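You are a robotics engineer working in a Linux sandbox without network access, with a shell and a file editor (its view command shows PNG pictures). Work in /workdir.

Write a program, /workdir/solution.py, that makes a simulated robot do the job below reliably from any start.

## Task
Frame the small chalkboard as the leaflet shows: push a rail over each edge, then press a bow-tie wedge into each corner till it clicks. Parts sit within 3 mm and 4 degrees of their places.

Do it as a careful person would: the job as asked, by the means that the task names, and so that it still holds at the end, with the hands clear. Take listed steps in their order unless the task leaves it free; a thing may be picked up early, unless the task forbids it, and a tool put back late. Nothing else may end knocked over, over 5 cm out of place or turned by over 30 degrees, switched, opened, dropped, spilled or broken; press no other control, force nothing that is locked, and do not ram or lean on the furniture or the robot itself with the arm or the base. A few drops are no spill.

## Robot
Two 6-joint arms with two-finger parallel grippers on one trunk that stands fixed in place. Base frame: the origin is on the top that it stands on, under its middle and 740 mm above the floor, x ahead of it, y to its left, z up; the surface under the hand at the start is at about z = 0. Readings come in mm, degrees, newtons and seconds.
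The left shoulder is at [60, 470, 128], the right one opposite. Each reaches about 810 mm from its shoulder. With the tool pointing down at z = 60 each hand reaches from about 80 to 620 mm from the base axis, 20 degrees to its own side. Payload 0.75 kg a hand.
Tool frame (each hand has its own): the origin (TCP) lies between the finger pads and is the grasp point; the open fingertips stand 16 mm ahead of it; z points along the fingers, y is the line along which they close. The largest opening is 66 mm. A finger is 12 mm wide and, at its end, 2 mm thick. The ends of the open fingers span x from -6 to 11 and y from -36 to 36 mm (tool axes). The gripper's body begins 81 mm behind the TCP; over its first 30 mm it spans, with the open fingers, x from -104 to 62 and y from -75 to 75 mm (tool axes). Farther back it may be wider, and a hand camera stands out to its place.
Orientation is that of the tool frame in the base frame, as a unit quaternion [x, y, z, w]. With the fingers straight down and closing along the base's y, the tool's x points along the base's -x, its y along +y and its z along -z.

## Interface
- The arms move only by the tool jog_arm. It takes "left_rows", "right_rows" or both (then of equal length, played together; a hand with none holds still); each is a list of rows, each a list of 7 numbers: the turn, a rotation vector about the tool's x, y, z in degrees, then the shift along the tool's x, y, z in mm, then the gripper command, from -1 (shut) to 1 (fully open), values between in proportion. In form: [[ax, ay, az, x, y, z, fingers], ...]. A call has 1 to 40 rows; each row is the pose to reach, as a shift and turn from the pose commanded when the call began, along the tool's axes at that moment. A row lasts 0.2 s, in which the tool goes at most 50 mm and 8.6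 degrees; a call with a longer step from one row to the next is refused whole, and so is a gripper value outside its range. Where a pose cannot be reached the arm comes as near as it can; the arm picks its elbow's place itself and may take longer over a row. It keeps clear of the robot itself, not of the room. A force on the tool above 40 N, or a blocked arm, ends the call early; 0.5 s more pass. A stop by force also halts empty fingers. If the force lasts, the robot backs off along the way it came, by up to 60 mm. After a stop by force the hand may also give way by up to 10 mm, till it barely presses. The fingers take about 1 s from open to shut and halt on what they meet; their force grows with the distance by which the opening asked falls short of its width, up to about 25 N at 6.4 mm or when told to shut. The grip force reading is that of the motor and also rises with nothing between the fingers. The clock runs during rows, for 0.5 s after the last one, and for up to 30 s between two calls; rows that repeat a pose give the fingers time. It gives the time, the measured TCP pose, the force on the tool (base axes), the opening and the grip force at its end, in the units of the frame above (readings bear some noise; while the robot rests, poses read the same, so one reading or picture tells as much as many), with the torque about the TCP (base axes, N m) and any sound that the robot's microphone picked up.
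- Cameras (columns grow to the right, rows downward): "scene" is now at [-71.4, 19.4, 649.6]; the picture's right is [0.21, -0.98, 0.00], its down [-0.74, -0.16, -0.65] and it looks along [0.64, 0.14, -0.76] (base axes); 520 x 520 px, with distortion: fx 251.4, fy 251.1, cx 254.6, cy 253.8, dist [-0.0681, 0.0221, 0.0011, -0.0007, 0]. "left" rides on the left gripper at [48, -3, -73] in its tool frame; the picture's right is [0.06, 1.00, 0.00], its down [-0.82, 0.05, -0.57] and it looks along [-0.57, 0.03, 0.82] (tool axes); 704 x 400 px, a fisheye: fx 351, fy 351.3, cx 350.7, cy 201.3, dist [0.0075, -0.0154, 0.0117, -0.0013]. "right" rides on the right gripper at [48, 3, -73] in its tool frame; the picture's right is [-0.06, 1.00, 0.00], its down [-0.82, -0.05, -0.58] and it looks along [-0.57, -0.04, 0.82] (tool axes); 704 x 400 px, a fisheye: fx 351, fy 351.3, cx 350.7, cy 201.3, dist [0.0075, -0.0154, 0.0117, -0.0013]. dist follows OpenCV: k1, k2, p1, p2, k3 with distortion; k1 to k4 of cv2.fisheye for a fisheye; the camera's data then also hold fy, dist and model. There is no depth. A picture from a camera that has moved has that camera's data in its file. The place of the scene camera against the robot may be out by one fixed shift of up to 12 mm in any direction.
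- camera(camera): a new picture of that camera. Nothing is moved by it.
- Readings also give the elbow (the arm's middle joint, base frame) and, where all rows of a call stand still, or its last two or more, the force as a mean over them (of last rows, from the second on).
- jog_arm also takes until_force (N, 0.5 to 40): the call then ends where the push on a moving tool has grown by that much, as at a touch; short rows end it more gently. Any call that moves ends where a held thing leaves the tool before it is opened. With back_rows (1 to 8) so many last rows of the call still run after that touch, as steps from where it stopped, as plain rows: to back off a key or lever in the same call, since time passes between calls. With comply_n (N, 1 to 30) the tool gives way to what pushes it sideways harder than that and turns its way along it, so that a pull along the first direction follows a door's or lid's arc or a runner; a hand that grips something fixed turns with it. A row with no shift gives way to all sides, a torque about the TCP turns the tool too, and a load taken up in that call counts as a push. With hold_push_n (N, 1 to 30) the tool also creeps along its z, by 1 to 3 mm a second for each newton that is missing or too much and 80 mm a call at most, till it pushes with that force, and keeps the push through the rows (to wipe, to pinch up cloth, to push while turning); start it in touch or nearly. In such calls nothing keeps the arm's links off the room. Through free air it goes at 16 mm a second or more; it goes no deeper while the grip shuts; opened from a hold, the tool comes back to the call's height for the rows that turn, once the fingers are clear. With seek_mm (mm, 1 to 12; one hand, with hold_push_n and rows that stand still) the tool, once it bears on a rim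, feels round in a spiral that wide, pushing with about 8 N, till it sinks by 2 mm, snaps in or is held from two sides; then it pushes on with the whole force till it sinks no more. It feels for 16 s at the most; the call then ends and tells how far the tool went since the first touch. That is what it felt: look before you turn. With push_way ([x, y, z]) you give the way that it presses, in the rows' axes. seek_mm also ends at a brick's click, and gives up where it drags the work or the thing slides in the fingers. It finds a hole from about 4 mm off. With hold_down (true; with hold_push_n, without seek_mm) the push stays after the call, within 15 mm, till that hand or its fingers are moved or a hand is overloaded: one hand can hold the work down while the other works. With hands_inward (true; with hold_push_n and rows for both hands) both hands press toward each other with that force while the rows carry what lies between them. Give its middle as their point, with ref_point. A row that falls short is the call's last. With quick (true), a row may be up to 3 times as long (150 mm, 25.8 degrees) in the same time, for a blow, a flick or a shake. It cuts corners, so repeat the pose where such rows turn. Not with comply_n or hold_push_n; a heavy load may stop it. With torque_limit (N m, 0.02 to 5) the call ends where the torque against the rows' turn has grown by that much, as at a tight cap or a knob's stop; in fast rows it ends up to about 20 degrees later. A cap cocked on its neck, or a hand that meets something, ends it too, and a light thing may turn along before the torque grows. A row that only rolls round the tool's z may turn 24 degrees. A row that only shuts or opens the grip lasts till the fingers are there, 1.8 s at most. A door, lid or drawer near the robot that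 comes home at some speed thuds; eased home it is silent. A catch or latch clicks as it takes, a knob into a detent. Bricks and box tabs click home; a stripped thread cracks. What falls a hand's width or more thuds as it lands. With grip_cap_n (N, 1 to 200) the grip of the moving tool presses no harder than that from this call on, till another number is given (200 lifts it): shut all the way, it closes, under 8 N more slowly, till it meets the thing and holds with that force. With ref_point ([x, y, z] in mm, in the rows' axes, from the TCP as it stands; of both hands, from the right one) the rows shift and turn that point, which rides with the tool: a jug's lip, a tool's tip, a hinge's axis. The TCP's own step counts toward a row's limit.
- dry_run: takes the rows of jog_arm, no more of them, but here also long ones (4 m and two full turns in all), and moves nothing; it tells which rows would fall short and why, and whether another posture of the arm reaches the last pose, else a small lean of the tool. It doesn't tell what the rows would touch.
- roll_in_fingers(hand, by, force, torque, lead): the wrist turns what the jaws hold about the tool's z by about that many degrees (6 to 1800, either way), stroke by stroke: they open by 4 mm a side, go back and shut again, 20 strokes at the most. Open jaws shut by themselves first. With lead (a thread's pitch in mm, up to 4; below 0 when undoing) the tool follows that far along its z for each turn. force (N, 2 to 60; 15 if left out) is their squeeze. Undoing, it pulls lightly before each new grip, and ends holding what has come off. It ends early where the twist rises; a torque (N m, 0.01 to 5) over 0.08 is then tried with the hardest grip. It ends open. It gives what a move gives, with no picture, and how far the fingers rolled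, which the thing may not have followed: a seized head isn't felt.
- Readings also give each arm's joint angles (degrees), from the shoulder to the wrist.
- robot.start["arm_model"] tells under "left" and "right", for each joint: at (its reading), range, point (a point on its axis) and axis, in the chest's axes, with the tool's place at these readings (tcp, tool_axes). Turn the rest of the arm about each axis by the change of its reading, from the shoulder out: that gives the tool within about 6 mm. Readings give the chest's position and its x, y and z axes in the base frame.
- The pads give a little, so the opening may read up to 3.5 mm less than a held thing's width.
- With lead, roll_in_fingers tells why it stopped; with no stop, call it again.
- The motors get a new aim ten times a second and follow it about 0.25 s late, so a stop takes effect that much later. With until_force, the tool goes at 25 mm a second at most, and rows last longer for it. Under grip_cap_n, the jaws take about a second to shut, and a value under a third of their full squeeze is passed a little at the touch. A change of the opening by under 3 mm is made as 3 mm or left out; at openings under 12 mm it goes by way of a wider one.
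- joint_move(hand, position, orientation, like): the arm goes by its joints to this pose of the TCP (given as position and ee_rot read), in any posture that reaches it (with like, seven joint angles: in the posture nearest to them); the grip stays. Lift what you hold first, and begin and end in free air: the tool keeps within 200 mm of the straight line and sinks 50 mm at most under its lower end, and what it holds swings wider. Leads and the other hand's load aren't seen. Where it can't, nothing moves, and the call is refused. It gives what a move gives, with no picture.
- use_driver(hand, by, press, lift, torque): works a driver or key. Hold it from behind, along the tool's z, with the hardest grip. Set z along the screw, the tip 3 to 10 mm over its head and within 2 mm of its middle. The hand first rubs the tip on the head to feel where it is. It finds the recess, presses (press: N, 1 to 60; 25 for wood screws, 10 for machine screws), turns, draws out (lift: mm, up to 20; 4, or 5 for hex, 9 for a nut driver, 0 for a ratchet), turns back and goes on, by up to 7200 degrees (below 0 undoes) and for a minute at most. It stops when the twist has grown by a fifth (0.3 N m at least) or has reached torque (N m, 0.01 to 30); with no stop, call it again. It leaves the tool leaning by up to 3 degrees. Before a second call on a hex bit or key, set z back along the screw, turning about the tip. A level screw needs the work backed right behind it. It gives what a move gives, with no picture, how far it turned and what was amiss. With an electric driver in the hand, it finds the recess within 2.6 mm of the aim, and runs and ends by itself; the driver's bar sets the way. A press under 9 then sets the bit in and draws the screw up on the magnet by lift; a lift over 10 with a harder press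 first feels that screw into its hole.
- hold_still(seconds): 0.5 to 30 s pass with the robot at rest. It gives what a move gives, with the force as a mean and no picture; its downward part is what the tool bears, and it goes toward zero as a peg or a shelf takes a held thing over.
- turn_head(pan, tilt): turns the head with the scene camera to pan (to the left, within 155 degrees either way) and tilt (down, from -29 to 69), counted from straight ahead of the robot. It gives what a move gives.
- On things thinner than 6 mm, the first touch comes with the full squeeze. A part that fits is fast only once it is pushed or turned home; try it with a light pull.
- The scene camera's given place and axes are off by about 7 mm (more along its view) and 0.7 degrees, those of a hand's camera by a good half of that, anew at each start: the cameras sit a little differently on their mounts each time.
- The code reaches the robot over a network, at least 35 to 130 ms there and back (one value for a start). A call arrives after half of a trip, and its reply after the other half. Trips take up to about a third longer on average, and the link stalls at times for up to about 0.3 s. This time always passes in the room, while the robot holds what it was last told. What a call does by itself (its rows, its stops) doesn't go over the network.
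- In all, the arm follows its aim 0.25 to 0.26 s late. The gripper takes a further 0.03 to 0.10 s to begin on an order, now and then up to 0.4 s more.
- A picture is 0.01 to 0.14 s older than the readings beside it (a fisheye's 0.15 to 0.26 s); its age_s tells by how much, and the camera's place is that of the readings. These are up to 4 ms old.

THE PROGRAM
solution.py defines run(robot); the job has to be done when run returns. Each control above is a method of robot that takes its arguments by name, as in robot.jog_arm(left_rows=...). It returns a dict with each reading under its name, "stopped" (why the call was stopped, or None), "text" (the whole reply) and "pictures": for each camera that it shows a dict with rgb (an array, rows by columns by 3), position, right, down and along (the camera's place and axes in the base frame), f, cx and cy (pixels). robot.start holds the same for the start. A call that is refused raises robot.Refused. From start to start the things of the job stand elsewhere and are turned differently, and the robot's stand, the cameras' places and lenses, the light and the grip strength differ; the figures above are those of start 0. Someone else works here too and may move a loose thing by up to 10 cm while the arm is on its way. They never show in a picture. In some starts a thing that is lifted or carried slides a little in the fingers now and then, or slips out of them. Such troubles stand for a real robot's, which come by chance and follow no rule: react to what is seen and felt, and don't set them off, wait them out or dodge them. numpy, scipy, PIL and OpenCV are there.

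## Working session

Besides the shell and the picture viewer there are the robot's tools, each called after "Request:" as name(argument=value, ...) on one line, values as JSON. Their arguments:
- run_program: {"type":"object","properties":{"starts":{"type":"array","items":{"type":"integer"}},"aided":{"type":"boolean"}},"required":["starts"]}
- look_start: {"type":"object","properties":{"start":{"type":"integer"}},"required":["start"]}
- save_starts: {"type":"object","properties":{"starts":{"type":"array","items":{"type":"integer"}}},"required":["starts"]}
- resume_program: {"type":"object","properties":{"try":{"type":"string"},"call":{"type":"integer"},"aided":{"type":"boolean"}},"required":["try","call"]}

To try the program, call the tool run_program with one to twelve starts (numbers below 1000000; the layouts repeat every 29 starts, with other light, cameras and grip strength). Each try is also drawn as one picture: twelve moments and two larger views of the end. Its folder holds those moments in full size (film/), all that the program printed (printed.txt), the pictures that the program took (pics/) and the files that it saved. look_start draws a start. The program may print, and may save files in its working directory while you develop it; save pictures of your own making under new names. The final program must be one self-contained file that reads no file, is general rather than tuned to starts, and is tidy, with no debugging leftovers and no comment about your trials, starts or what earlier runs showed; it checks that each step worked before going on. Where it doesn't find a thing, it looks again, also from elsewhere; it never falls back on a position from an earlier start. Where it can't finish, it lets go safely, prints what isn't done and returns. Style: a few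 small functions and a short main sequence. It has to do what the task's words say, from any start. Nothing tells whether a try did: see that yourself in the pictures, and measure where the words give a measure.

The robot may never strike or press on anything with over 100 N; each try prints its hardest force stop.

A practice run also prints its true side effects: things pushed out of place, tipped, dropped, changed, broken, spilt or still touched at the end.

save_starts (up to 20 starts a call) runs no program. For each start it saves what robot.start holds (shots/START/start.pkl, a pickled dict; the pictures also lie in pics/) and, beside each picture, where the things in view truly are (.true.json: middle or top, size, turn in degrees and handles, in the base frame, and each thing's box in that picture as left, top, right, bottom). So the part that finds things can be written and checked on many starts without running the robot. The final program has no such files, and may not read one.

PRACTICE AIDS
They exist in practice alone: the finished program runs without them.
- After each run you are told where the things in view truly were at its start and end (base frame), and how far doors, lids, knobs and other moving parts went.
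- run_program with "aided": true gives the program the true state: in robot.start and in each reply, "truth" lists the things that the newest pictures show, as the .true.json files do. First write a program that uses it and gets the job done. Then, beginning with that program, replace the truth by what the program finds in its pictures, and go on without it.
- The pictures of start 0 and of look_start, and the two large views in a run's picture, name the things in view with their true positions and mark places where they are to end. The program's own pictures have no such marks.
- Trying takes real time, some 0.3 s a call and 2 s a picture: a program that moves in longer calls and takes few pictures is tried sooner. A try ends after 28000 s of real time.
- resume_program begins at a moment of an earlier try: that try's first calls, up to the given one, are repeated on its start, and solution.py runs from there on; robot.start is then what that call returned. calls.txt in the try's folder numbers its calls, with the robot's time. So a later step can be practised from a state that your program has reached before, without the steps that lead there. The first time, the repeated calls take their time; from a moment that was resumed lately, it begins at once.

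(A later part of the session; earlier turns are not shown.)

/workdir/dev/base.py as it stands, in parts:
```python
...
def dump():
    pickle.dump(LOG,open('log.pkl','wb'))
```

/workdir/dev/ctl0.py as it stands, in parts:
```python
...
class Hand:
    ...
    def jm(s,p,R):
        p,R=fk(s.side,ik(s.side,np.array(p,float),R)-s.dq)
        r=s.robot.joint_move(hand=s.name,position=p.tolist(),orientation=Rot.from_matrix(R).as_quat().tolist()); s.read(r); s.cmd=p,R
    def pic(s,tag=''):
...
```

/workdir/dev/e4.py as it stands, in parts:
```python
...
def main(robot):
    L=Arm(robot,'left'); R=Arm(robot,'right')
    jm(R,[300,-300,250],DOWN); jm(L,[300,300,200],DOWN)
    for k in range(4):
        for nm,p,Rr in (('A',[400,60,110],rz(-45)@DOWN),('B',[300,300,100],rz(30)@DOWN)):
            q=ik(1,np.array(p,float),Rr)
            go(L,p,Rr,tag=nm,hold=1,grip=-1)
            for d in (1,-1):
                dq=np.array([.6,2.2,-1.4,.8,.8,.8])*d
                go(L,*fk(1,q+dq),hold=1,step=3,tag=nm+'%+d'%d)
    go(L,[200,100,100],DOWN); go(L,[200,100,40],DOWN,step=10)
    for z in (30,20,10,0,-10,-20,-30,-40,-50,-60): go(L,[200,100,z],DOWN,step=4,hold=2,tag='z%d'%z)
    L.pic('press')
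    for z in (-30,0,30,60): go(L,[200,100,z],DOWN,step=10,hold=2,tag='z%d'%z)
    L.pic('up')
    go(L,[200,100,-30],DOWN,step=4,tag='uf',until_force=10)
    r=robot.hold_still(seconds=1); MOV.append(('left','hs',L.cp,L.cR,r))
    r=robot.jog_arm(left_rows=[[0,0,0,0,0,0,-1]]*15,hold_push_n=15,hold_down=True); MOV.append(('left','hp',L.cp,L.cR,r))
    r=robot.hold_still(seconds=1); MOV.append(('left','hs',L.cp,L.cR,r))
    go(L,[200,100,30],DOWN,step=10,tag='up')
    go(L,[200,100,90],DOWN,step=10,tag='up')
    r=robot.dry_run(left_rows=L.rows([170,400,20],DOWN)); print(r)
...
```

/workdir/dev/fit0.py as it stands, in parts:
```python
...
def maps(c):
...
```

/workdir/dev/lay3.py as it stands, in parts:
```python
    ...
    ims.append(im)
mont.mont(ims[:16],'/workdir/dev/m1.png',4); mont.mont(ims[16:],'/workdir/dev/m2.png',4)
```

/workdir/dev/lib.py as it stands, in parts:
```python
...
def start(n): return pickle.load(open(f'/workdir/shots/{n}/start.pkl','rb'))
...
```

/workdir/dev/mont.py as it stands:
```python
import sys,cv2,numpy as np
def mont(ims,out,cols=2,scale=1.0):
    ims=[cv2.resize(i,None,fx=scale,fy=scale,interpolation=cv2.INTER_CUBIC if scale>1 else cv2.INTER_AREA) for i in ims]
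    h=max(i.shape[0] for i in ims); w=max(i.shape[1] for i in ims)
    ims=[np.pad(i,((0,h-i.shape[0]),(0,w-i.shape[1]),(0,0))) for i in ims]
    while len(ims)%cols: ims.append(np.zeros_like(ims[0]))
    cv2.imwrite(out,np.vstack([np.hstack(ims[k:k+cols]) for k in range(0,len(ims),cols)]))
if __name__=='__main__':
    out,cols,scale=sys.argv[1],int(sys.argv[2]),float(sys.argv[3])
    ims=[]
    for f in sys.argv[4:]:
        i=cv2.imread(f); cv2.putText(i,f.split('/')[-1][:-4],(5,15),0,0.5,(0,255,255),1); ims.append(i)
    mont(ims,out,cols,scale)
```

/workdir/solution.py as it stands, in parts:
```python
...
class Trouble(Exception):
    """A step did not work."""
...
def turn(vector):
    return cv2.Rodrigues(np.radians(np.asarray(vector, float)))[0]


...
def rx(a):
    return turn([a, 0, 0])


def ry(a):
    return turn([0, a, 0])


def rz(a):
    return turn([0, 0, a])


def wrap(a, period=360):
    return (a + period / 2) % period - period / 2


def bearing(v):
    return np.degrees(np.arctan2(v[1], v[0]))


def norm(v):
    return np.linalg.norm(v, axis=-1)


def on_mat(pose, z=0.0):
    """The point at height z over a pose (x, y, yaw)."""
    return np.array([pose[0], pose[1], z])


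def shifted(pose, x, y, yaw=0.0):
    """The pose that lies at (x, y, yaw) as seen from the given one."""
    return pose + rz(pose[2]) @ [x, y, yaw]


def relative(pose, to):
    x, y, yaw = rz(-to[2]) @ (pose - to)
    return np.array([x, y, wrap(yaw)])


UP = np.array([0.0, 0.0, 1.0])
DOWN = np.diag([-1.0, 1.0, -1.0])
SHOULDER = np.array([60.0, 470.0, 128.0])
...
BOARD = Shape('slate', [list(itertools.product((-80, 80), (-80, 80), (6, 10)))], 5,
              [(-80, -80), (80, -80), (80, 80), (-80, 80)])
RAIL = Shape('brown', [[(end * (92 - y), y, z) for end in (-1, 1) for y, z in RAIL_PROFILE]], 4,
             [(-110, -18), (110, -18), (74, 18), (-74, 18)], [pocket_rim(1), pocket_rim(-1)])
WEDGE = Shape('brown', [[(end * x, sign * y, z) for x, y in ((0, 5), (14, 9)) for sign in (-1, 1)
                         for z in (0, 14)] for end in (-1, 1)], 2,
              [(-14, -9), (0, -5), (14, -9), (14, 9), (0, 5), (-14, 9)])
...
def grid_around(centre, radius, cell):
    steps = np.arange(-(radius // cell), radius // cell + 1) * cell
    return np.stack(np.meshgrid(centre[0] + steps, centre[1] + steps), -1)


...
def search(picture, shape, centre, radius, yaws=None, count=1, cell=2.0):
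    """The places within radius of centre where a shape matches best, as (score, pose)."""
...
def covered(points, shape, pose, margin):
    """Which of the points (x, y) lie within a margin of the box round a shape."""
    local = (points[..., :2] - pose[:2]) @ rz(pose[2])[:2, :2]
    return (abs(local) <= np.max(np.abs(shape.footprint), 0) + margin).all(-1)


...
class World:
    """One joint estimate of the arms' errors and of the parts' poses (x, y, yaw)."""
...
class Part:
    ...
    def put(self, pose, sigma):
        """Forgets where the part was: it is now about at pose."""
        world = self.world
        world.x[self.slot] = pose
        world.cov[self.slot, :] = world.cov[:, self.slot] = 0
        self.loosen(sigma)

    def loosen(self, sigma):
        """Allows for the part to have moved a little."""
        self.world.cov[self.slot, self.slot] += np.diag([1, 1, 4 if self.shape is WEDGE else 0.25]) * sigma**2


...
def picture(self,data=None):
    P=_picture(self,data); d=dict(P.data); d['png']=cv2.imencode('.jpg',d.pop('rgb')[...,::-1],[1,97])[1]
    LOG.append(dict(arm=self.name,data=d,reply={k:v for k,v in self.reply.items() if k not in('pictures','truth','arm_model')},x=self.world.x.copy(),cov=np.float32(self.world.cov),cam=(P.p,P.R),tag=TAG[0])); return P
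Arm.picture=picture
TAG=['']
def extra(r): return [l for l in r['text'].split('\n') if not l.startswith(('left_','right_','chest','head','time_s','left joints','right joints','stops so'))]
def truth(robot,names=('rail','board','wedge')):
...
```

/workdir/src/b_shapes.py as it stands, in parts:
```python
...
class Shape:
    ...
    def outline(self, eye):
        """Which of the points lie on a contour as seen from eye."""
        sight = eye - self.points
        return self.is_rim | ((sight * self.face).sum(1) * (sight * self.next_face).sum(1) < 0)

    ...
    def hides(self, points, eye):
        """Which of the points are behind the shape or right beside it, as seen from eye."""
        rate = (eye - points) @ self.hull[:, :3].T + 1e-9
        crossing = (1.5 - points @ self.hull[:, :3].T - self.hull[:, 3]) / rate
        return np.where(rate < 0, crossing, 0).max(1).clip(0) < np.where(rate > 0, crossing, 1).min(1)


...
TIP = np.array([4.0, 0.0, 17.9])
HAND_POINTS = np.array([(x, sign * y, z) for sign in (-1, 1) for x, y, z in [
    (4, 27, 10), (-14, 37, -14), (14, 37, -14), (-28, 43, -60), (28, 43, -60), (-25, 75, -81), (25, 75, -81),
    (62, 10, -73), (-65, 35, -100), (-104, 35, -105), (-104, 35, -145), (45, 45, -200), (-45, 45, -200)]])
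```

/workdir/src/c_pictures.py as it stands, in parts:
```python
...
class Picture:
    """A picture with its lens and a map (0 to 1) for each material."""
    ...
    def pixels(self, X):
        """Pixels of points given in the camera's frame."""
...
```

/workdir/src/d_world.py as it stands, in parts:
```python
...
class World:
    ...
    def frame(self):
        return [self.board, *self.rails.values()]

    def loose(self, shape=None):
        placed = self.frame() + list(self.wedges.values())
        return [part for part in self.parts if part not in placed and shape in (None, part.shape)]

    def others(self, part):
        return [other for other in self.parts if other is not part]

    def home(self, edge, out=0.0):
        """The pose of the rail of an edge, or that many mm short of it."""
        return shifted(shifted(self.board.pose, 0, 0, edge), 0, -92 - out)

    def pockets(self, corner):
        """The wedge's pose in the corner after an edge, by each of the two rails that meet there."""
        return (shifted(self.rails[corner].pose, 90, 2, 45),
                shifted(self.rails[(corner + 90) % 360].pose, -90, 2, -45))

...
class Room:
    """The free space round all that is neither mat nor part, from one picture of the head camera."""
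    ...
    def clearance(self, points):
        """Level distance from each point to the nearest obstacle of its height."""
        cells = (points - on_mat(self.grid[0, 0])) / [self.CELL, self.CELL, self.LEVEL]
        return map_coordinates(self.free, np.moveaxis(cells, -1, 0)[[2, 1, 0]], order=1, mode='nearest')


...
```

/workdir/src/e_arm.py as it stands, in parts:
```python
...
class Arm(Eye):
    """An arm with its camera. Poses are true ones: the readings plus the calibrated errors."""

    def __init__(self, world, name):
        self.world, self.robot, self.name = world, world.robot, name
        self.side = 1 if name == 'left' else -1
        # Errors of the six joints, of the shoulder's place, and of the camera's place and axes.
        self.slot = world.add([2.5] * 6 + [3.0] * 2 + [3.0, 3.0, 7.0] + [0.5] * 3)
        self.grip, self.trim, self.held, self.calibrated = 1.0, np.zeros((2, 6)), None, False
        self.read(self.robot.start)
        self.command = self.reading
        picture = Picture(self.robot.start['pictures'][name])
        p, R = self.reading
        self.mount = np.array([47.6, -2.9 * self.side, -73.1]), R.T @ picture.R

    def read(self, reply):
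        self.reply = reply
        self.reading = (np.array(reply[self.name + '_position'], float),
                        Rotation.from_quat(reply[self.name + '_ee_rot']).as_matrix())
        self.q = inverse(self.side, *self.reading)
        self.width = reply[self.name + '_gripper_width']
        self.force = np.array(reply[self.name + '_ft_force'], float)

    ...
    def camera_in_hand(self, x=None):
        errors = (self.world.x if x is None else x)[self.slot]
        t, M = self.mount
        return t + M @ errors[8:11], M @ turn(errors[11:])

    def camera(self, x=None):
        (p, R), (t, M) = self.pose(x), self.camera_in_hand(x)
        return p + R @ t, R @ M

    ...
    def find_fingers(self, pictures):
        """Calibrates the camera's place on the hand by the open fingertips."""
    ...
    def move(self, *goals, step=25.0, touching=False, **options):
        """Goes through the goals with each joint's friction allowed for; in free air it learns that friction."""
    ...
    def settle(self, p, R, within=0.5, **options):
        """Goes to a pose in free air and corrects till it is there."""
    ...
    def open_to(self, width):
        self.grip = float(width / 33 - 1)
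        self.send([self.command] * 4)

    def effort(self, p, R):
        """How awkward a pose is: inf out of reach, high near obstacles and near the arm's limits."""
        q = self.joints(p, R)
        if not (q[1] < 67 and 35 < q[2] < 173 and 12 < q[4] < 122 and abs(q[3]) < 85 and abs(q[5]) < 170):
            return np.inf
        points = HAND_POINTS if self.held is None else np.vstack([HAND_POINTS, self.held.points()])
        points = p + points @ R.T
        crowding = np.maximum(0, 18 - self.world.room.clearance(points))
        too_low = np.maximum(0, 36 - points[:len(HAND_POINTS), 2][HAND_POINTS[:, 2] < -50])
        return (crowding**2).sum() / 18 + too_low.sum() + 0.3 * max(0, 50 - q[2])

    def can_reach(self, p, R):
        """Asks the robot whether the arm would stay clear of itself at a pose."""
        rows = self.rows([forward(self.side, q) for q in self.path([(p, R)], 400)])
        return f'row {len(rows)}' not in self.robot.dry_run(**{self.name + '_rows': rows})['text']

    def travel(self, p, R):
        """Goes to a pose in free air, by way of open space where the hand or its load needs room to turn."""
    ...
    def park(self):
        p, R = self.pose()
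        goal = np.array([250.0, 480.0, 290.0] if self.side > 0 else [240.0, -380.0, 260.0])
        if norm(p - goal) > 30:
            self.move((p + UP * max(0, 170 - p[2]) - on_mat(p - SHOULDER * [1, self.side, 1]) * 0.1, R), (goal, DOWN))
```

```bash
cd /workdir && python - <<'EOF'
def sub(f,a,b):
    s=open(f).read(); assert s.count(a)==1,(f,a,s.count(a)); open(f,'w').write(s.replace(a,b))
sub('src/e_arm.py',"self.grip, self.trim, self.held, self.calibrated = 1.0, np.zeros((2, 6)), None, False","self.grip, self.trim, self.calibrated = 1.0, np.zeros((2, 6)), False")
sub('src/e_arm.py',"points = HAND_POINTS if self.held is None else np.vstack([HAND_POINTS, self.held.points()])","points = np.vstack([HAND_POINTS, self.load.points()]) if self.load else HAND_POINTS")
EOF
cat > src/f_finding.py <<'EOF'
# ---------------------------------------------------------------- finding the parts

def tool_axes(yaw, lean, side_lean=0.0):
    """Fingers down and leaning away from the camera's side, which faces the direction yaw."""
    return rz(yaw) @ ry(-lean) @ rx(side_lean) @ DOWN


def view(arm, target, yaw, lean, distance):
    """A picture of a point from some distance, or None if the arm cannot get there."""
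    R = tool_axes(yaw, lean)
    p = target - R @ (distance * ry(-22) @ UP + arm.mount[0])
    if arm.effort(p, R) < 10 and arm.can_reach(p, R):
        arm.travel(p, R)
        return arm.picture()


def facing(arm, point):
    return bearing(point[:2] - (SHOULDER * [1, arm.side, 1])[:2])


def calibrate(arm):
    """Finds the arm's errors from its fingertips and from several views of the board."""
    world, good = arm.world, 0
    if not arm.find_fingers([world.robot.start['pictures'][arm.name], arm.picture().data]):
        raise Trouble(f'the {arm.name} camera does not show the fingers')
    if arm is world.left:
        views = [(0, 0, 270), (-50, 0, 230), (-110, 0, 230), (-160, 0, 240), (-60, 15, 230), (50, -10, 230)]
    else:
        ahead = facing(arm, world.board.pose)
        views = [(ahead, 30, 380), (ahead - 28, 25, 330), (ahead + 28, 25, 330), (ahead, 10, 300)]
    for yaw, lean, distance in views:
        picture = view(arm, on_mat(world.board.pose, 10), yaw, lean, distance)
        good += bool(picture and arm.measure(picture, world.frame()[::-1], 36 if good < 2 else 16))
    if good < 2:
        raise Trouble(f'the {arm.name} camera does not find the board')
    arm.calibrated = True


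def use(arm):
    """Gets an arm ready for work, with the other one out of its way."""
    (arm.world.right if arm is arm.world.left else arm.world.left).park()
    if not arm.calibrated:
        calibrate(arm)
    return arm


def find_board(world):
    world.right.park()
    world.left.park()
    for pan, tilt in HEAD_VIEWS:
        picture = world.head.picture(pan, tilt)
        score, pose = next(search(picture, BOARD, np.array([330, 150]), 400, cell=3))
        if score > 0.55:
            world.board = Part(world, BOARD, [*pose[:2], wrap(pose[2], 90)])
            world.head.measure(picture, [world.board], 4)
            world.room = Room(picture, [world.board])
            use(world.left)
            return
    raise Trouble('the board was not found')


def pictures_of_mat(world):
    """Pictures from the head and then, for as long as more are asked for, from the hands."""
    for pan, tilt in HEAD_VIEWS:
        yield world.head.picture(pan, tilt)
    for arm, x, y in [(world.left, 350, 100), (world.left, 450, 400), (world.left, 250, 350), (world.left, 320, 600),
                      (world.left, 170, 100), (world.right, 250, -180), (world.right, 470, -170)]:
        target = np.array([x, y, 0.0])
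        yield view(use(arm), target, facing(arm, target), 0, 300)


def survey(world):
    """Finds all the loose parts anew."""
    world.right.park()
    world.left.park()
    earlier = world.loose()
    world.parts = [part for part in world.parts if part not in earlier]
    for k, picture in enumerate(filter(None, pictures_of_mat(world))):
        for shape, least in (RAIL, 0.55), (WEDGE, 0.15):
            missing = 4 - sum(part.shape is shape for part in world.parts)
            matches = search(picture, shape, np.array([330, 170]), 520, world.parts, cell=3)
            for _, pose in itertools.islice(itertools.takewhile(lambda m: m[0] > least, matches), missing):
                same = [part for part in earlier if part.shape is shape and norm((part.pose - pose)[:2]) < 8]
                if same:
                    world.parts.append(same[0])
                else:
                    Part(world, shape, pose)
        if k == 0:
            world.room = Room(picture, world.parts)
        if len(world.parts) == 9:
            return
    raise Trouble('not all parts were found')


def look(arm, part):
    """Measures a part from close by."""
    world, picture, before = arm.world, arm.picture(), part.pose
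    if part in world.loose():
        yaws = (before[2] - 12, before[2] + 13) if part.shape is RAIL else (before[2] - 90, before[2] + 90)
        part.put(next(search(picture, part.shape, before, 24, world.others(part), yaws, 1.5))[1], 3)
    if not arm.measure(picture, [part] + world.frame(), 10):
        part.put(before, 6)
        raise Trouble('a part is not where it was')
    return norm((part.pose - before)[:2]) < 5 and abs(wrap(part.pose[2] - before[2])) < 12


EOF
cat > src/g_handling.py <<'EOF'
# ---------------------------------------------------------------- handling a part

def holds(yaws, height):
    """Tool poses in a part's frame with the fingertips at a height, and how little each is liked."""
    for yaw, lean, side_lean in itertools.product(yaws, (0, 10, -10, 20, -20, 30, -30), (0, 4, -4)):
        M = tool_axes(yaw, lean, side_lean)
        pad = UP * (height - 3 * M[2, 2] + 5 * abs(M[2, 0]))
        yield (pad - M @ (TIP - 3 * UP), M), 0.2 * abs(lean) + 2 * abs(side_lean)


HOLDS = {RAIL: list(holds((0, 180), 5)), WEDGE: list(holds((90, 270), 6))}
WIDTH = {RAIL: 36, WEDGE: 28}
OPENING = {RAIL: 43, WEDGE: 38}


def tool_pose(pose, hold, z):
    """Where the tool is when it holds a part whose underside is at height z."""
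    return on_mat(pose, z) + rz(pose[2]) @ hold[0], rz(pose[2]) @ hold[1]


def hover(p, R):
    return p + 15 * UP - 35 * R[:, 2], R


class Load:
    """A part between the fingers."""

    def __init__(self, arm, part):
        self.arm, self.part, self.origin = arm, part, (part.pose, part.z)
        p, R = arm.pose()
        self.R, self.t = R.T @ rz(part.pose[2]), R.T @ (on_mat(part.pose, part.z) - p)

    def hold(self):
        return -self.R.T @ self.t, self.R.T

    def points(self):
        return self.part.shape.points[::12] @ self.R.T + self.t

    def slid(self, x):
        return turn(x[3:]) @ self.R, TIP + turn(x[3:]) @ (self.t - TIP) + x[:3]

    def seen(self, x=np.zeros(6)):
        (R, t), (eye, M) = self.slid(x), self.arm.camera_in_hand()
        return self.part.shape, M.T @ R, M.T @ (t - eye)

    def measure(self, picture):
        """Finds how the part sits in the fingers now."""
        sigmas = [1, 0.4, 1.5, 1, 2 if self.part.shape is RAIL else 4, 1]
        x, _, shares = fit(picture, lambda x: [self.seen(x)], np.zeros(6), np.diag(np.square(sigmas)), 16)
        if shares[0] < 0.25 or self.arm.width < WIDTH[self.part.shape] - 5:
            raise Trouble('a part slipped in the fingers')
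        self.R, self.t = self.slid(x)


def strains(arm, part, pose, z):
    """For each hold, how awkward it is with the part at this pose."""
    fingers = np.array([(x, sign * (OPENING[part.shape] / 2 + y), z) for x in (-4, 12) for sign in (-1, 1)
                        for y, z in ((2, 17), (5, 10), (10, 0))])
    near = [other for other in arm.world.loose() if other is not part and other.distance(on_mat(pose)) < 50]
    costs = []
    for hold, _ in HOLDS[part.shape]:
        p, R = tool_pose(pose, hold, z)
        cost = arm.effort(p, R)
        if cost < np.inf:
            cost = max(cost, arm.effort(*hover(p, R)))
            cost += sum(4 * max(0, 3 - other.distance(p + fingers @ R.T).min()) for other in near)
        costs.append(cost)
    return np.array(costs)


def ways(arm, part, goals, z, raised=0.0):
    """(cost, arm, hold, goal) of each way to take a part to one of the goals at height z."""
    taking = strains(arm, part, part.pose, part.z + raised)
    return [(cost + dislike, arm, hold, goal) for goal in goals if taking.min() < np.inf
            for cost, (hold, dislike) in zip(taking + strains(arm, part, goal, z + raised), HOLDS[part.shape])]


def free_spots(world, part):
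    """Poses on the mat, clear of the frame and of all else, those between the two arms first."""
    places = grid_around((230, 20), 480, 32).reshape(-1, 2)
    for place in sorted(places[places[:, 0] > 100], key=lambda place: norm(place - [210, 0])):
        for yaw in range(0, 360, 45 if part.shape is RAIL else 30):
            pose = np.append(place, yaw)
            points = part.points(pose)[::6] * [1, 1, 0] + 8 * UP
            if (not covered(points, BOARD, world.board.pose, 72).any() and world.room.clearance(points).min() > 30
                    and all(other.distance(points).min() > 25 for other in world.others(part))):
                yield pose


def detours(world, part, goals, z):
    """Ways to a free spot from which the left hand can take a part on to the goals."""
    left, found = world.left, []
    later = np.array([dislike for _, dislike in HOLDS[part.shape]])
    later = later + np.min([strains(left, part, goal, z) for goal in goals] or [0], 0)
    for spot in itertools.islice(free_spots(world, part), 150):
        onward = min(later + strains(left, part, spot, 0))
        if onward < min(later) + 8:
            found += [(cost + onward + 12, *way) for arm in (left, world.right)
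                      for cost, *way in ways(arm, part, [spot], 0)]
        if found and min(way[0] for way in found) < min(later) + 16:
            break
    return found


def easiest(options, part, z, raised=0.0):
    """The arm, hold and goal of the cheapest way that keeps the robot clear of itself."""
    for cost, arm, hold, goal in sorted(options, key=lambda way: way[0])[:60]:
        if (cost < 150 and arm.can_reach(*tool_pose(part.pose, hold, part.z + raised))
                and arm.can_reach(*tool_pose(goal, hold, z + raised))):
            return arm, hold, goal
    raise Trouble('a part is out of reach')


def go_over(arm, part, hold):
    """Brings the open hand over a part; tells whether that lies as it was thought to."""
    use(arm).travel(*hover(*tool_pose(part.pose, hold, part.z)))
    arm.open_to(OPENING[part.shape])
    return look(arm, part)


def grasp(arm, part, hold, raised=0.0):
    p, R = tool_pose(part.pose, hold, part.z + raised)
    arm.settle(p + UP * (25 - raised), R, within=1)
    arm.move((p, R), step=5, touching=True, until_force=20)
    if norm(arm.pose()[0] - p) > 3:
        raise Trouble('the fingers met something beside a part')
    arm.open_to(0)
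    if abs(arm.width - WIDTH[part.shape] + 1) > 3:
        raise Trouble('the fingers missed a part')


def lift(arm):
    p, R = arm.pose()
    arm.move((p + 15 * UP, R), hover(p, R), step=10, touching=True)


def carry(arm, goal, z):
    """Brings what the hand holds over a goal and sees how it sits in the fingers."""
    arm.travel(*hover(*tool_pose(goal, arm.load.hold(), z)))
    picture = arm.picture()
    arm.load.measure(picture)
    return picture


def release(arm, z=0.0):
    """Opens the fingers and takes the hand up."""
    load, (p, R) = arm.load, arm.pose()
    arm.open_to(OPENING[load.part.shape])
    load.part.put([*(p + R @ load.t)[:2], bearing((R @ load.R)[:, 0])], 1)
    load.part.z, arm.load = z, None
    lift(arm)


def set_down(arm, goal):
    hold = arm.load.hold()
    p, R = tool_pose(goal, hold, -1)
    arm.move((p + 27 * UP, R), step=10)
    arm.move((p, R), step=4, touching=True, until_force=20)
    if arm.pose()[0][2] - p[2] > 5:
        raise Trouble('something is in the way of a part')
    release(arm)


def fetch(world, part, goals, z, arms):
    """Picks a part up for one of the goals, first moving it to a free spot if need be.

    Gives the arm and the goal. Without goals the part is only moved out of the way."""
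    for _ in range(8):
        options = [way for arm in arms for way in ways(arm, part, goals, z)]
        if min([way[0] for way in options] + [99]) > 14:
            options += detours(world, part, goals, z)
        arm, hold, goal = easiest(options, part, z)
        if not go_over(arm, part, hold):
            continue
        grasp(arm, part, hold)
        arm.load = Load(arm, part)
        world.parts.remove(part)
        lift(arm)
        arm.load.measure(arm.picture())
        if any(goal is final for final in goals):
            return arm, goal
        carry(arm, goal, 0)
        set_down(arm, goal)
        look(arm, part)
        if not goals:
            return None
    raise Trouble('a part could not be picked up')


EOF
cat > src/h_job.py <<'EOF'
# ---------------------------------------------------------------- the job

EDGES = (270, 0, 90, 180)
HEAD_VIEWS = [(0, 55), (25, 55), (-25, 55), (0, 42)]
STANDOFF = 12
OVER_BOARD = 7.5
SOCKET_FLOOR = 12


def slide_home(world, edge):
    """Grips a rail above the board's level and pushes it over its edge."""
    rail = world.rails[edge]
    arm, hold, _ = easiest(ways(world.left, rail, [world.home(edge)], 0, OVER_BOARD), rail, 0, OVER_BOARD)
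    go_over(arm, rail, hold)
    grasp(arm, rail, hold, OVER_BOARD)
    height = arm.pose()[0][2] - 0.7
    for k in range(5):
        for part in world.frame():
            part.loosen(1 if part is rail else 0.3)
        arm.measure(arm.picture(), [rail] + world.frame(), 6)
        if k == 4 or norm(relative(rail.pose, world.home(edge)) * [1, 1, 1.6]) < 0.35:
            break
        load = Load(arm, rail)
        p, R = tool_pose(world.home(edge), load.hold(), 0)
        arm.move((on_mat(p, height), R), step=2, touching=True, until_force=20)
        p, R = arm.pose()
        rail.put([*(p + R @ load.t)[:2], bearing((R @ load.R)[:, 0])], 0.5)
    arm.open_to(OPENING[RAIL])
    lift(arm)
    rail.loosen(0.5)
    look(arm, rail)
    if norm(relative(rail.pose, world.home(edge)) * [1, 1, 1.6]) > 2:
        raise Trouble('a rail did not go over its edge')


def fit_rail(world, edge):
    if edge not in world.rails:
        place = world.home(edge, STANDOFF)
        in_the_way = [part for part in world.loose() if covered(part.points(), RAIL, place, 18).any()]
        rail = min(world.loose(RAIL), key=lambda part: (part not in in_the_way, part.pose[1]))
        for part in in_the_way:
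            if part is not rail:
                fetch(world, part, [], 0, [])
        arm, _ = fetch(world, rail, [place], 0, [world.left, world.right])
        arm.measure(carry(arm, place, 0), world.frame(), 6)
        set_down(arm, world.home(edge, STANDOFF))
        look(arm, rail)
        world.rails[edge] = rail
    slide_home(world, edge)


def gap(world, corner):
    return norm(relative(*world.pockets(corner))[:2])


def close_corners(world):
    """Shifts rails till the two halves of each socket meet."""
    for _ in range(7):
        for part in world.frame():
            part.loosen(0.5)
        for yaw in (-90, 0):
            picture = view(use(world.left), on_mat(world.board.pose, 22), yaw, 0, 230)
            if picture:
                world.left.measure(picture, world.frame()[::-1], 6)
        if max(gap(world, corner) for corner in EDGES) < 0.8:
            return
        misses = {edge: relative(shifted(world.rails[edge].pose, 0, 92, -edge), world.board.pose) for edge in EDGES}
        middle = np.mean(list(misses.values()), 0)
        world.board.put(shifted(world.board.pose, *middle), 0.01)
        slide_home(world, max(EDGES, key=lambda edge: norm((misses[edge] - middle) * [1, 1, 1.6])))
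    raise Trouble('the corners of the frame do not close')


EOF
cat > dev/hooks.py <<'EOF'

import pickle, time
np.set_printoptions(precision=2,suppress=True,linewidth=200)
LOG=[];TAG=[''];DEPTH=[0];OUT=open('trace.txt','w');WORLD=[None];NCALL=[0]
def note(*a):
    print(f'{NCALL[0]:3d}','  '*DEPTH[0],*a,file=OUT,flush=True)
_fit=fit
def fit(*a):
    global LAST
    LAST=_fit(*a); return LAST
_picture=Arm.picture
def picture(self,data=None):
    P=_picture(self,data); d=dict(P.data); d['png']=cv2.imencode('.jpg',d.pop('rgb')[...,::-1],[1,97])[1]
    W=self.world; nm={BOARD:'B',RAIL:'R',WEDGE:'W'}
    LOG.append(dict(arm=self.name,data=d,reply={k:v for k,v in self.reply.items() if k not in('pictures','truth','arm_model')},x=W.x.copy(),cov=np.float32(W.cov),cam=(P.p,P.R),tag=TAG[0],call=NCALL[0],
        parts=[(nm[p.shape],p.slot,p.z) for p in W.parts],load=self.load and (nm[self.load.part.shape],self.load.R,self.load.t),after=[])); return P
Arm.picture=picture
def fmt(v):
    if isinstance(v,Part): return {BOARD:'B',RAIL:'R',WEDGE:'W'}[v.shape]+str(v.pose)
    if isinstance(v,Arm): return v.name
    if isinstance(v,(World,Picture,Head,Load)): return ''
    if isinstance(v,tuple) and len(v)==2 and np.shape(v[1])==(3,3):
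        M=v[1]@DOWN; return f'{v[0]}y{bearing(M[:,0]):.0f}l{np.degrees(np.arcsin(M[2,0])):.0f}s{np.degrees(np.arcsin(M[2,1])):.0f}'
    if isinstance(v,(list,tuple)): return '('+' '.join(map(fmt,v[:4]))+')' if len(v)<9 else f'<{len(v)}>'
    if isinstance(v,float): return f'{v:.2f}'
    return str(v)
def traced(name):
    f=globals().get(name)
    if f is None: return
    def g(*a,**k):
        note(name,*map(fmt,a)); DEPTH[0]+=1; old=TAG[0]; TAG[0]=name; t=time.process_time()
        try: r=f(*a,**k)
        except Exception as e:
            note('!!',name,repr(e)); raise
        finally: DEPTH[0]-=1; TAG[0]=old
        if name in('easiest','look','detours'): note(' ->',fmt(r),'%.1fs'%(time.process_time()-t))
        if name=='survey': note(' ->',*map(fmt,a[0].parts),'%.1fs'%(time.process_time()-t))
        return r
    globals()[name]=g
for n in 'calibrate survey look detours easiest grasp carry release set_down fetch slide_home fit_rail close_corners fit_wedge insert press let_go recover'.split(): traced(n)
_measure=Eye.measure
def measure(self,picture,parts,reach):
    r=_measure(self,picture,parts,reach); W=self.world
    note('measure',r,np.array(LAST[2]),fmt(parts[0]),'jit',LAST[0][-6:],*([W.x[self.slot][:8]] if TAG[0]=='calibrate' else []),
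       *([relative(W.rails[e].pose,W.home(e)) for e in W.rails] if TAG[0] in('slide_home','close_corners','insert') or parts[0] in W.rails.values() else []))
    if LOG and isinstance(self,Arm):
        LOG[-1]['x1']=LAST[0]; LOG[-1]['parts1']=[({BOARD:'B',RAIL:'R',WEDGE:'W'}[p.shape],p.slot,p.z) for p in dict.fromkeys(parts+W.parts)]
    return r
Eye.measure=measure
_lm=Load.measure
def lm(self,picture):
    try: return _lm(self,picture)
    finally:
        note('load',np.array(LAST[2]),LAST[0],'w',self.arm.width); LOG[-1]['load1']=(LOG[-1]['load'][0],self.R,self.t)
Load.measure=lm
def extra(r): return [l for l in r['text'].split('\n') if l and not l.startswith(('left_','right_','chest','head','time_s','left joints','right joints','stops so'))]
class Spy:
    def __init__(s,r): s._r=r; s.start=r.start; s.Refused=r.Refused
    def __getattr__(s,n):
        def g(*a,**k):
            NCALL[0]+=1; r=getattr(s._r,n)(*a,**k)
            if n in('jog_arm','hold_still','joint_move'):
                e=[l for l in extra(r) if not l.startswith(('Played','all ','mean','elbow'))]
                if e or r['stopped']: note('  #',r['stopped'],e)
            return r
        return g
def truth(robot,names=('rail','board','wedge')):
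    r=robot.camera(camera='scene')
    note('truth',[(t['name'][-4:],*map(int,t['centre']),int(t['yaw']),t['tilt']) for t in r.get('truth',[]) if t['name'].endswith(names)])
_run=globals().get('run')
def run(robot):
    try: (globals().get('main') or _run)(Spy(robot))
    finally: pickle.dump(LOG,open('log.pkl','wb')); print('cpu',time.process_time(),'calls',NCALL[0],'pics',len(LOG))
EOF
cat > dev/e7.py <<'EOF'
def main(robot):
    world = World(robot)
    find_board(world)
    for edge in EDGES:
        survey(world)
        fit_rail(world, edge)
        truth(robot)
    close_corners(world)
    truth(robot)
    world.left.park()
    w=world; note('STATE'); pickle.dump(dict(x=w.x,cov=w.cov),open('state.pkl','wb'))
EOF
cat > build.sh <<'EOF'
#!/bin/bash
cd /workdir; cat src/[a-y]_*.py "$@" > solution.py; python -m py_compile solution.py && wc -l solution.py
EOF
chmod +x build.sh; ./build.sh dev/hooks.py dev/e7.py; grep -n "text" runs/00*/printed.txt | head -3; python -c "
import pickle
L=pickle.load(open('runs/010_start0/log.pkl','rb')); print(L[3]['reply']['text'])"
```

```text
1116 solution.py
runs/004_start2/printed.txt:1:dict_keys(['stopped', 'text', 'time_s', 'left_position', 'left_ee_rot', 'left_ft_force', 'left_moment', 'left_gripper_width', 'left_finger_force', 'left_joint angles', 'left_elbow', 'right_position', 'right_ee_rot', 'right_ft_force', 'right_moment', 'right_gripper_width', 'right_finger_force', 'right_joint angles', 'right_elbow', 'chest position', 'chest axes', 'head pan, tilt', 'truth', 'pictures', 'arm_model'])
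runs/004_start2/printed.txt:24:dict_keys(['stopped', 'text', 'time_s', 'left_position', 'left_ee_rot', 'left_ft_force', 'left_moment', 'left_gripper_width', 'left_finger_force', 'left_joint angles', 'left_elbow', 'right_position', 'right_ee_rot', 'right_ft_force', 'right_moment', 'right_gripper_width', 'right_finger_force', 'right_joint angles', 'right_elbow', "left joints allow a turn about the tool's z of", 'chest position', 'chest axes', 'head pan, tilt', 'truth', 'pictures'])
runs/004_start2/printed.txt:25:dict_keys(['stopped', 'text', 'taken', 'truth', 'pictures']) taken
time_s: 18.1
left_position: [341.6, 157.2, 150.7]
left_ee_rot: [0.421, 0.906, 0.031, 0.013]
left_ft_force: [-1.0, -0.7, 2.9]
left_moment: [0.1, 0.02, 0.03]
left_gripper_width: 66.0
left_finger_force: 0.0
left_joint angles: [49.9, 13.3, 0.0, 87.6, -4.0, 79.4, 0.8]
left_elbow: [142.0, 372.9, 405.8]
right_position: [246.5, -333.5, 241.6]
right_ee_rot: [-0.001, 1.0, 0.009, 0.002]
right_ft_force: [0.9, 0.6, 0.7]
right_moment: [-0.02, -0.04, 0.01]
right_gripper_width: 66.0
right_finger_force: 0.0
right_joint angles: [35.6, -24.7, 0.0, 111.7, 0.7, 92.2, 35.6]
right_elbow: [2.0, -512.0, 425.0]
left joints allow a turn about the tool's z of: [170.0, -170.0]
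chest position: [-0.1, -0.2, 127.9]
chest axes: [[1.0, 0.0, 0.0], [0.0, 1.0, 0.0], [0.0, 0.0, 1.0]]
head pan, tilt: [12.1, 55.1]
```

```bash
cd /workdir && sed -i "s/if not l.startswith(('Played','all ','mean','elbow'))/if True/" dev/hooks.py && ./build.sh dev/hooks.py dev/e7.py
```

```text
1116 solution.py
```

Request:
run_program(starts=[0], aided=true)

```text
start 0: the program crashed; ended at 143 s after 94 calls; force stops 0; side effects: none; picture: runs/011_start0/film.png
truly, at the start (base frame, mm): grooved frame rail middle [298.0, 423.0, 11.0], turned 96.0 degrees; grooved frame rail middle [296.0, -28.0, 11.0], turned 172.0 degrees; grooved frame rail middle [292.0, -134.0, 11.0], turned 3.0 degrees; grooved frame rail middle [245.0, 272.0, 11.0], turned -3.0 degrees; bow-tie wedge middle [491.0, 461.0, 7.0], turned 8.0 degrees; bow-tie wedge middle [444.0, 324.0, 7.0], turned 124.0 degrees; bow-tie wedge middle [229.0, -227.0, 7.0], turned -60.0 degrees; bow-tie wedge middle [399.0, -242.0, 7.0], turned -50.0 degrees; small lettered chalkboard middle [360.0, 125.0, 8.0], turned -90.0 degrees; frame leaflet middle [605.0, 202.0, 133.0], turned -93.0 degrees; pumpkin rib middle [300.0, -349.0, 67.0], turned 90.0 degrees; pumpkin rib middle [365.0, -349.0, 67.0], turned 90.0 degrees; pumpkin rib middle [430.0, -349.0, 67.0], turned 90.0 degrees; lantern roof middle [285.0, 672.0, 34.0], turned -88.0 degrees
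truly, at the end (base frame, mm): grooved frame rail middle [298.0, 423.0, 11.0], turned 96.0 degrees; grooved frame rail middle [271.0, 107.0, 11.0], turned -90.0 degrees; grooved frame rail middle [292.0, -134.0, 11.0], turned 3.0 degrees; grooved frame rail middle [245.0, 272.0, 11.0], turned -3.0 degrees; bow-tie wedge middle [491.0, 461.0, 7.0], turned 8.0 degrees; bow-tie wedge middle [444.0, 324.0, 7.0], turned 124.0 degrees; bow-tie wedge middle [229.0, -227.0, 7.0], turned -60.0 degrees; bow-tie wedge middle [399.0, -242.0, 7.0], turned -50.0 degrees; pumpkin rib middle [300.0, -349.0, 67.0], turned 90.0 degrees; pumpkin rib middle [365.0, -349.0, 67.0], turned 90.0 degrees; pumpkin rib middle [430.0, -349.0, 67.0], turned 90.0 degrees; small lettered chalkboard middle [363.0, 125.0, 8.0], turned -90.0 degrees; lantern roof middle [285.0, 672.0, 34.0], turned -88.0 degrees; carrying ring middle [150.0, 730.0, 24.0], turned -60.0 degrees; grooved corner post middle [310.0, 800.0, 70.0], turned 0.0 degrees; grooved corner post middle [380.0, 800.0, 70.0], turned 90.0 degrees
cpu 9.473432448 calls 94 pics 23
Traceback (most recent call last):
  File "solution.py", line 1104, in run
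    try: (globals().get('main') or _run)(Spy(robot))
         ~~~~~~~~~~~~~~~~~~~~~~~~~~~~~~~^^^^^^^^^^^^
  File "solution.py", line 1111, in main
    fit_rail(world, edge)
    ~~~~~~~~^^^^^^^^^^^^^
  File "solution.py", line 1064, in g
    try: r=f(*a,**k)
           ~^^^^^^^^
  File "solution.py", line 1003, in fit_rail
    arm, _ = fetch(world, rail, [place], 0, [world.left, world.right])
             ~~~~~^^^^^^^^^^^^^^^^^^^^^^^^^^^^^^^^^^^^^^^^^^^^^^^^^^^^
  File "solution.py", line 1064, in g
    try: r=f(*a,**k)
           ~^^^^^^^^
  File "solution.py", line 945, in fetch
    grasp(arm, part, hold)
    ~~~~~^^^^^^^^^^^^^^^^^
  File "solution.py", line 1064, in g
    try: r=f(*a,**k)
           ~^^^^^^^^
  File "solution.py", line 896, in grasp
    raise Trouble('the fingers met something beside a part')
<run_path>.Trouble: the fingers met something beside a part
```

```bash
cd /workdir; cut -c1-260 runs/011_start0/trace.txt
```

```text
  4  measure True [1.] B[365.89 122.74   0.01] jit [ 0.  0. -0. -0.  0.  0.]
  4  calibrate left
  8    measure True [1.01] B[363.5  122.01   0.31] jit [ 0.01  0.    0.   -0.    0.01 -0.  ] [-1.2   0.08 -0.44  3.78  0.03 -2.53  0.7   0.29]
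 11    measure True [1.] B[363.85 122.69   0.15] jit [-0.02  0.01 -0.01  0.    0.02  0.  ] [-1.49 -0.06 -0.22  3.95  0.05 -2.94  0.61  0.04]
 14    measure True [0.97] B[364.12 122.64   0.1 ] jit [ 0.    0.01  0.01 -0.01  0.    0.  ] [-1.64 -0.11 -0.16  4.1  -0.02 -3.21  0.53  0.05]
 17    measure True [0.97] B[363.34 123.36   0.12] jit [ 0.06 -0.04 -0.   -0.02  0.    0.01] [-1.73 -0.19  0.    4.23  0.03 -3.3   0.77 -0.17]
 20    measure True [0.9] B[363.44 123.19   0.13] jit [-0.03  0.01  0.03 -0.    0.01 -0.01] [-1.7  -0.19 -0.02  4.21  0.01 -3.26  0.73 -0.12]
 23    measure True [1.01] B[363.28 123.18   0.14] jit [ 0.06  0.06  0.02  0.04 -0.03 -0.02] [-1.69 -0.19 -0.01  4.2   0.03 -3.24  0.78 -0.12]
 23  survey 
 26   -> B[363.28 123.18   0.14] R[249. 272. 357.] R[ 297. -136.    3.] R[300. -31. 171.] R[300. 425.  96.] W[ 234. -232.  168.] W[ 405. -247.    0.] W[447. 323. 168.] W[495. 461.  48.] 2.8s
 26  fit_rail  270
 26    fetch  R[300. -31. 171.] ([259.28 122.92 270.14]) 0 (left right)
 26      easiest <84> R[300. -31. 171.] 0
 29       -> (left [-4.   0.  22.9]y180l0s0 [259.28 122.92 270.14]) 0.0s
 31      look left R[300. -31. 171.]
 32        measure True [0.95 0.8 ] R[302.05 -29.65 172.18] jit [-0.01 -0.01 -0.08 -0.01  0.01 -0.  ]
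 32       -> True 0.2s
 32      grasp left R[302.05 -29.65 172.18] [-4.   0.  22.9]y180l0s0
 37      load [0.92] [ 0.34  0.38 -0.43  0.16  0.17 -0.06] w 35.7
 37    carry left [259.28 122.92 270.14] 0
 39      load [0.7] [ 0.12 -0.01 -0.1  -0.09  0.03  0.02] w 35.7
 39    measure True [1.] B[364.99 123.43   0.39] jit [ 0.1   0.    0.13  0.01 -0.07 -0.01]
 39    set_down left [260.99 122.72 270.39]
 41      release left
 43    look left R[260.96 123.57 -89.62]
 44      measure True [0.61 0.65] R[260.7  136.7  -89.67] jit [-0.16  0.02 -0.06  0.02  0.04  0.01]
 44     -> False 0.2s
 44    slide_home  270
 44      easiest <42> R[260.7  136.7  -89.67] 0 7.50
 47       -> (left [-4.   0.  22.9]y180l0s0 [273.33 122.33 270.3 ]) 0.0s
 49      look left R[260.7  136.7  -89.67]
 50        measure True [0.59 0.67] R[260.62 136.94 -89.74] jit [-0.03 -0.   -0.06  0.01 -0.    0.01] [-14.73 -12.69  -0.01]
 50       -> True 0.1s
 50      grasp left R[260.62 136.94 -89.74] [-4.   0.  22.9]y180l0s0 7.50
 57      measure True [0.49 0.25] R[261.19 137.25 -89.97] jit [-0.07 -0.   -0.07  0.    0.01  0.  ] [-15.16 -12.12  -0.29]
 59      measure True [0.57 0.1 ] R[273.87 123.88 -89.86] jit [ 0.02 -0.09 -0.13 -0.04 -0.02 -0.  ] [-4.75  0.63 -0.04]
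 61      measure True [0.52 0.1 ] R[275.01 120.51 -89.95] jit [-0.01 -0.02 -0.1  -0.01  0.01  0.  ] [-1.71  1.7  -0.12]
 63      measure True [0.6 0.1] R[275.05 119.23 -89.86] jit [-0.02  0.01 -0.08  0.    0.02  0.  ] [-0.48  1.64 -0.04]
 65      measure True [0.57 0.1 ] R[274.97 118.89 -89.85] jit [-0.02  0.02 -0.07  0.01  0.02  0.  ] [-0.27  1.47 -0.08]
 67      look left R[274.97 118.89 -89.85]
 68        measure True [0.6  0.84] R[275.2  119.11 -89.75] jit [-0.16 -0.01 -0.11 -0.01  0.08  0.01] [-0.99  1.39 -0.1 ]
 68       -> True 0.1s
 69  truth [('rail', 298, 423, 11, 96, 0), ('rail', 271, 107, 11, -90, 0), ('rail', 292, -134, 11, 3, 0), ('rail', 245, 272, 11, -3, 0), ('edge', 444, 324, 7, 124, 0), ('edge', 229, -227, 7, -60, 0), ('edge', 399, -242, 7, -50, 0), ('oard', 363, 125, 8, -90, 0
 69  survey 
 72   -> B[365.81 118.68   0.35] R[275.2  119.11 -89.75] R[ 297. -136.    3.] R[249. 272. 357.] R[300. 425.  96.] W[ 234. -232.  168.] W[ 405. -247.    0.] W[447. 323. 168.] W[495. 461.  48.] 3.0s
 72  fit_rail  0
 72    fetch  R[ 297. -136.    3.] ([366.44  14.68   0.35]) 0 (left right)
 72      easiest <42> R[ 297. -136.    3.] 0
 74       -> (right [ 1.35  0.   24.19]y0l10s0 [366.44  14.68   0.35]) 0.0s
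 74      calibrate right
 78        measure False [0.3  0.97] R[275.2  119.11 -89.75] jit [-0.01 -0.01 -0.02  0.01 -0.   -0.  ] [0. 0. 0. 0. 0. 0. 0. 0.] [-0.99  1.39 -0.1 ]
 81        measure True [0.52 1.  ] R[275.2  119.29 -89.72] jit [-0.01 -0.02 -0.02  0.01 -0.   -0.  ] [ 0.56 -1.46  1.63  1.22 -4.06  2.97 -0.75 -1.69] [-1.13  1.28 -0.01]
 84        measure True [0.43 0.63] R[275.36 119.36 -89.63] jit [ 0.03 -0.08 -0.05 -0.01 -0.02  0.03] [ 0.2  -0.96  1.61  1.07 -5.16  2.56 -3.63 -5.83] [-0.71  1.31 -0.14]
 86      look right R[ 297. -136.    3.]
 87        measure True [0.93 0.35 0.4 ] R[ 297.25 -140.07    3.61] jit [ 0.02 -0.    0.11 -0.01 -0.03 -0.01]
 87       -> True 0.2s
 87      grasp right R[ 297.25 -140.07    3.61] [ 1.35  0.   24.19]y0l10s0
 94        !! grasp Trouble('the fingers met something beside a part')
 94      !! fetch Trouble('the fingers met something beside a part')
 94    !! fit_rail Trouble('the fingers met something beside a part')
```

```bash
cd /workdir && cat > dev/lib.py <<'EOF'
import glob,json,pickle,os,sys
for f in sorted(glob.glob('/workdir/src/[a-y]_*.py')): exec(compile(open(f).read(),f,'exec'))
np.set_printoptions(precision=2,suppress=True,linewidth=200)
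SH=dict(B=BOARD,R=RAIL,W=WEDGE)
def load(f):
    j=json.load(open(f[:-4]+'.json')); j['rgb']=cv2.imread(f)[...,::-1].copy(); return j
class FakeRobot:
    def __init__(s,start): s.start=start
def overlay(picture,things,sc=1,gamma=.7,base=None):
    im=np.uint8(255*(picture.data['rgb'][...,::-1]/255.)**gamma) if base is None else cv2.cvtColor(np.uint8(255*np.nan_to_num(picture.maps[base]).clip(0,1)),cv2.COLOR_GRAY2BGR)
    im=cv2.resize(im,None,fx=sc,fy=sc,interpolation=cv2.INTER_CUBIC)
    for k,(shape,R,t) in enumerate(things):
        i=shape.outline(-R.T@t)
        for other,M,o in things[:k]+things[k+1:]: i&=~other.hides((shape.points@R.T+t-o)@M,-o@M)
        for u in picture.pixels(shape.points[i]@R.T+t):
            if np.isfinite(u).all() and abs(u).max()<2000: cv2.circle(im,np.int32(((u+.5)*sc-.5)*16),12,(0,0,255),-1,cv2.LINE_AA,4)
    m=cv2.resize(np.uint8(np.isnan(picture.maps['mat'])),None,fx=sc,fy=sc,interpolation=cv2.INTER_NEAREST); im[m>0,0]=np.minimum(im[m>0,0].astype(int)+70,255)
    return im
def seen(arm,parts,jit=np.zeros(6)):
    p,R=arm.camera(); p,R=p+jit[:3],turn(jit[3:])@R
    return [(a.shape,R.T@rz(a.pose[2]),R.T@(on_mat(a.pose,a.z)-p)) for a in parts]+([arm.load.seen()] if arm.load else [])
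_fit=fit
def fit(*a):
    global LAST
    LAST=_fit(*a); return LAST
def rundir(run): return sorted(glob.glob(f'/workdir/runs/{int(run):03d}_*' if str(run).isdigit() else f'/workdir/runs/{run}'))[0]
def getlog(run):
    L=pickle.load(open(rundir(run)+'/log.pkl','rb'))
    for l in L:
        if 'data' in l: l['data']['rgb']=cv2.imdecode(l['data']['png'],1)[...,::-1].copy()
    return L
def start(n): return pickle.load(open(f'/workdir/shots/{n}/start.pkl','rb'))
def mkpart(W,nm,slot,z):
    p=Part.__new__(Part); p.world,p.shape,p.slot,p.z=W,SH[nm],slot,z; return p
def restore(l,after=False):
    """world, arm and picture as they were at a log entry"""
    W=World(FakeRobot(start(0))); A=getattr(W,l['arm']); A.read(l['reply'])
    P=Picture(l['data']); A.mount=A.mount[0],A.reading[1].T@P.R
    W.x=l['x'].copy(); W.cov=np.float64(l['cov']); parts=l['parts']; ld=l['load']; W.jit=np.zeros(6)
    if after and 'x1' in l: W.x=l['x1'][:-6].copy(); parts=l['parts1']; W.jit=l['x1'][-6:]
    if after and 'load1' in l: ld=l['load1']
    W.parts=[mkpart(W,*p) for p in parts]
    W.board=[p for p in W.parts if p.shape is BOARD][0]
    if ld:
        A.load=Load.__new__(Load); A.load.arm,A.load.part,A.load.R,A.load.t=A,mkpart(W,ld[0],None,0),ld[1],ld[2]
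    return W,A,A.picture(l['data'])
EOF
cat > dev/v.py <<'EOF'
"""v.py run calls... [sc=1] [base=map] [crop=x0,y0,x1,y1] [cols=2] [before]"""
from lib import *
import mont
opt=dict(a.split('=') for a in sys.argv if '=' in a); calls=[int(a) for a in sys.argv[2:] if a.isdigit()]
ims=[]; sc=float(opt.get('sc',1))
for l in getlog(sys.argv[1]):
    if l['call'] in calls:
        W,A,P=restore(l,'before' not in sys.argv)
        for base in opt.get('base','').split(','):
            im=overlay(P,[] if 'raw' in sys.argv else seen(A,W.parts,W.jit),sc,base=base or None)
            if 'crop' in opt:
                x0,y0,x1,y1=[int(int(v)*sc) for v in opt['crop'].split(',')]; im=im[y0:y1,x0:x1].copy()
            cv2.putText(im,f"{l['call']} {l['tag']}",(5,15),0,.5,(0,255,255),1); ims.append(im)
mont.mont(ims,'/workdir/dev/m1.png',int(opt.get('cols',2)))
EOF
cd dev && python v.py 11 32 37 39 44 57 68 78 87
```

```text
(no output)
```

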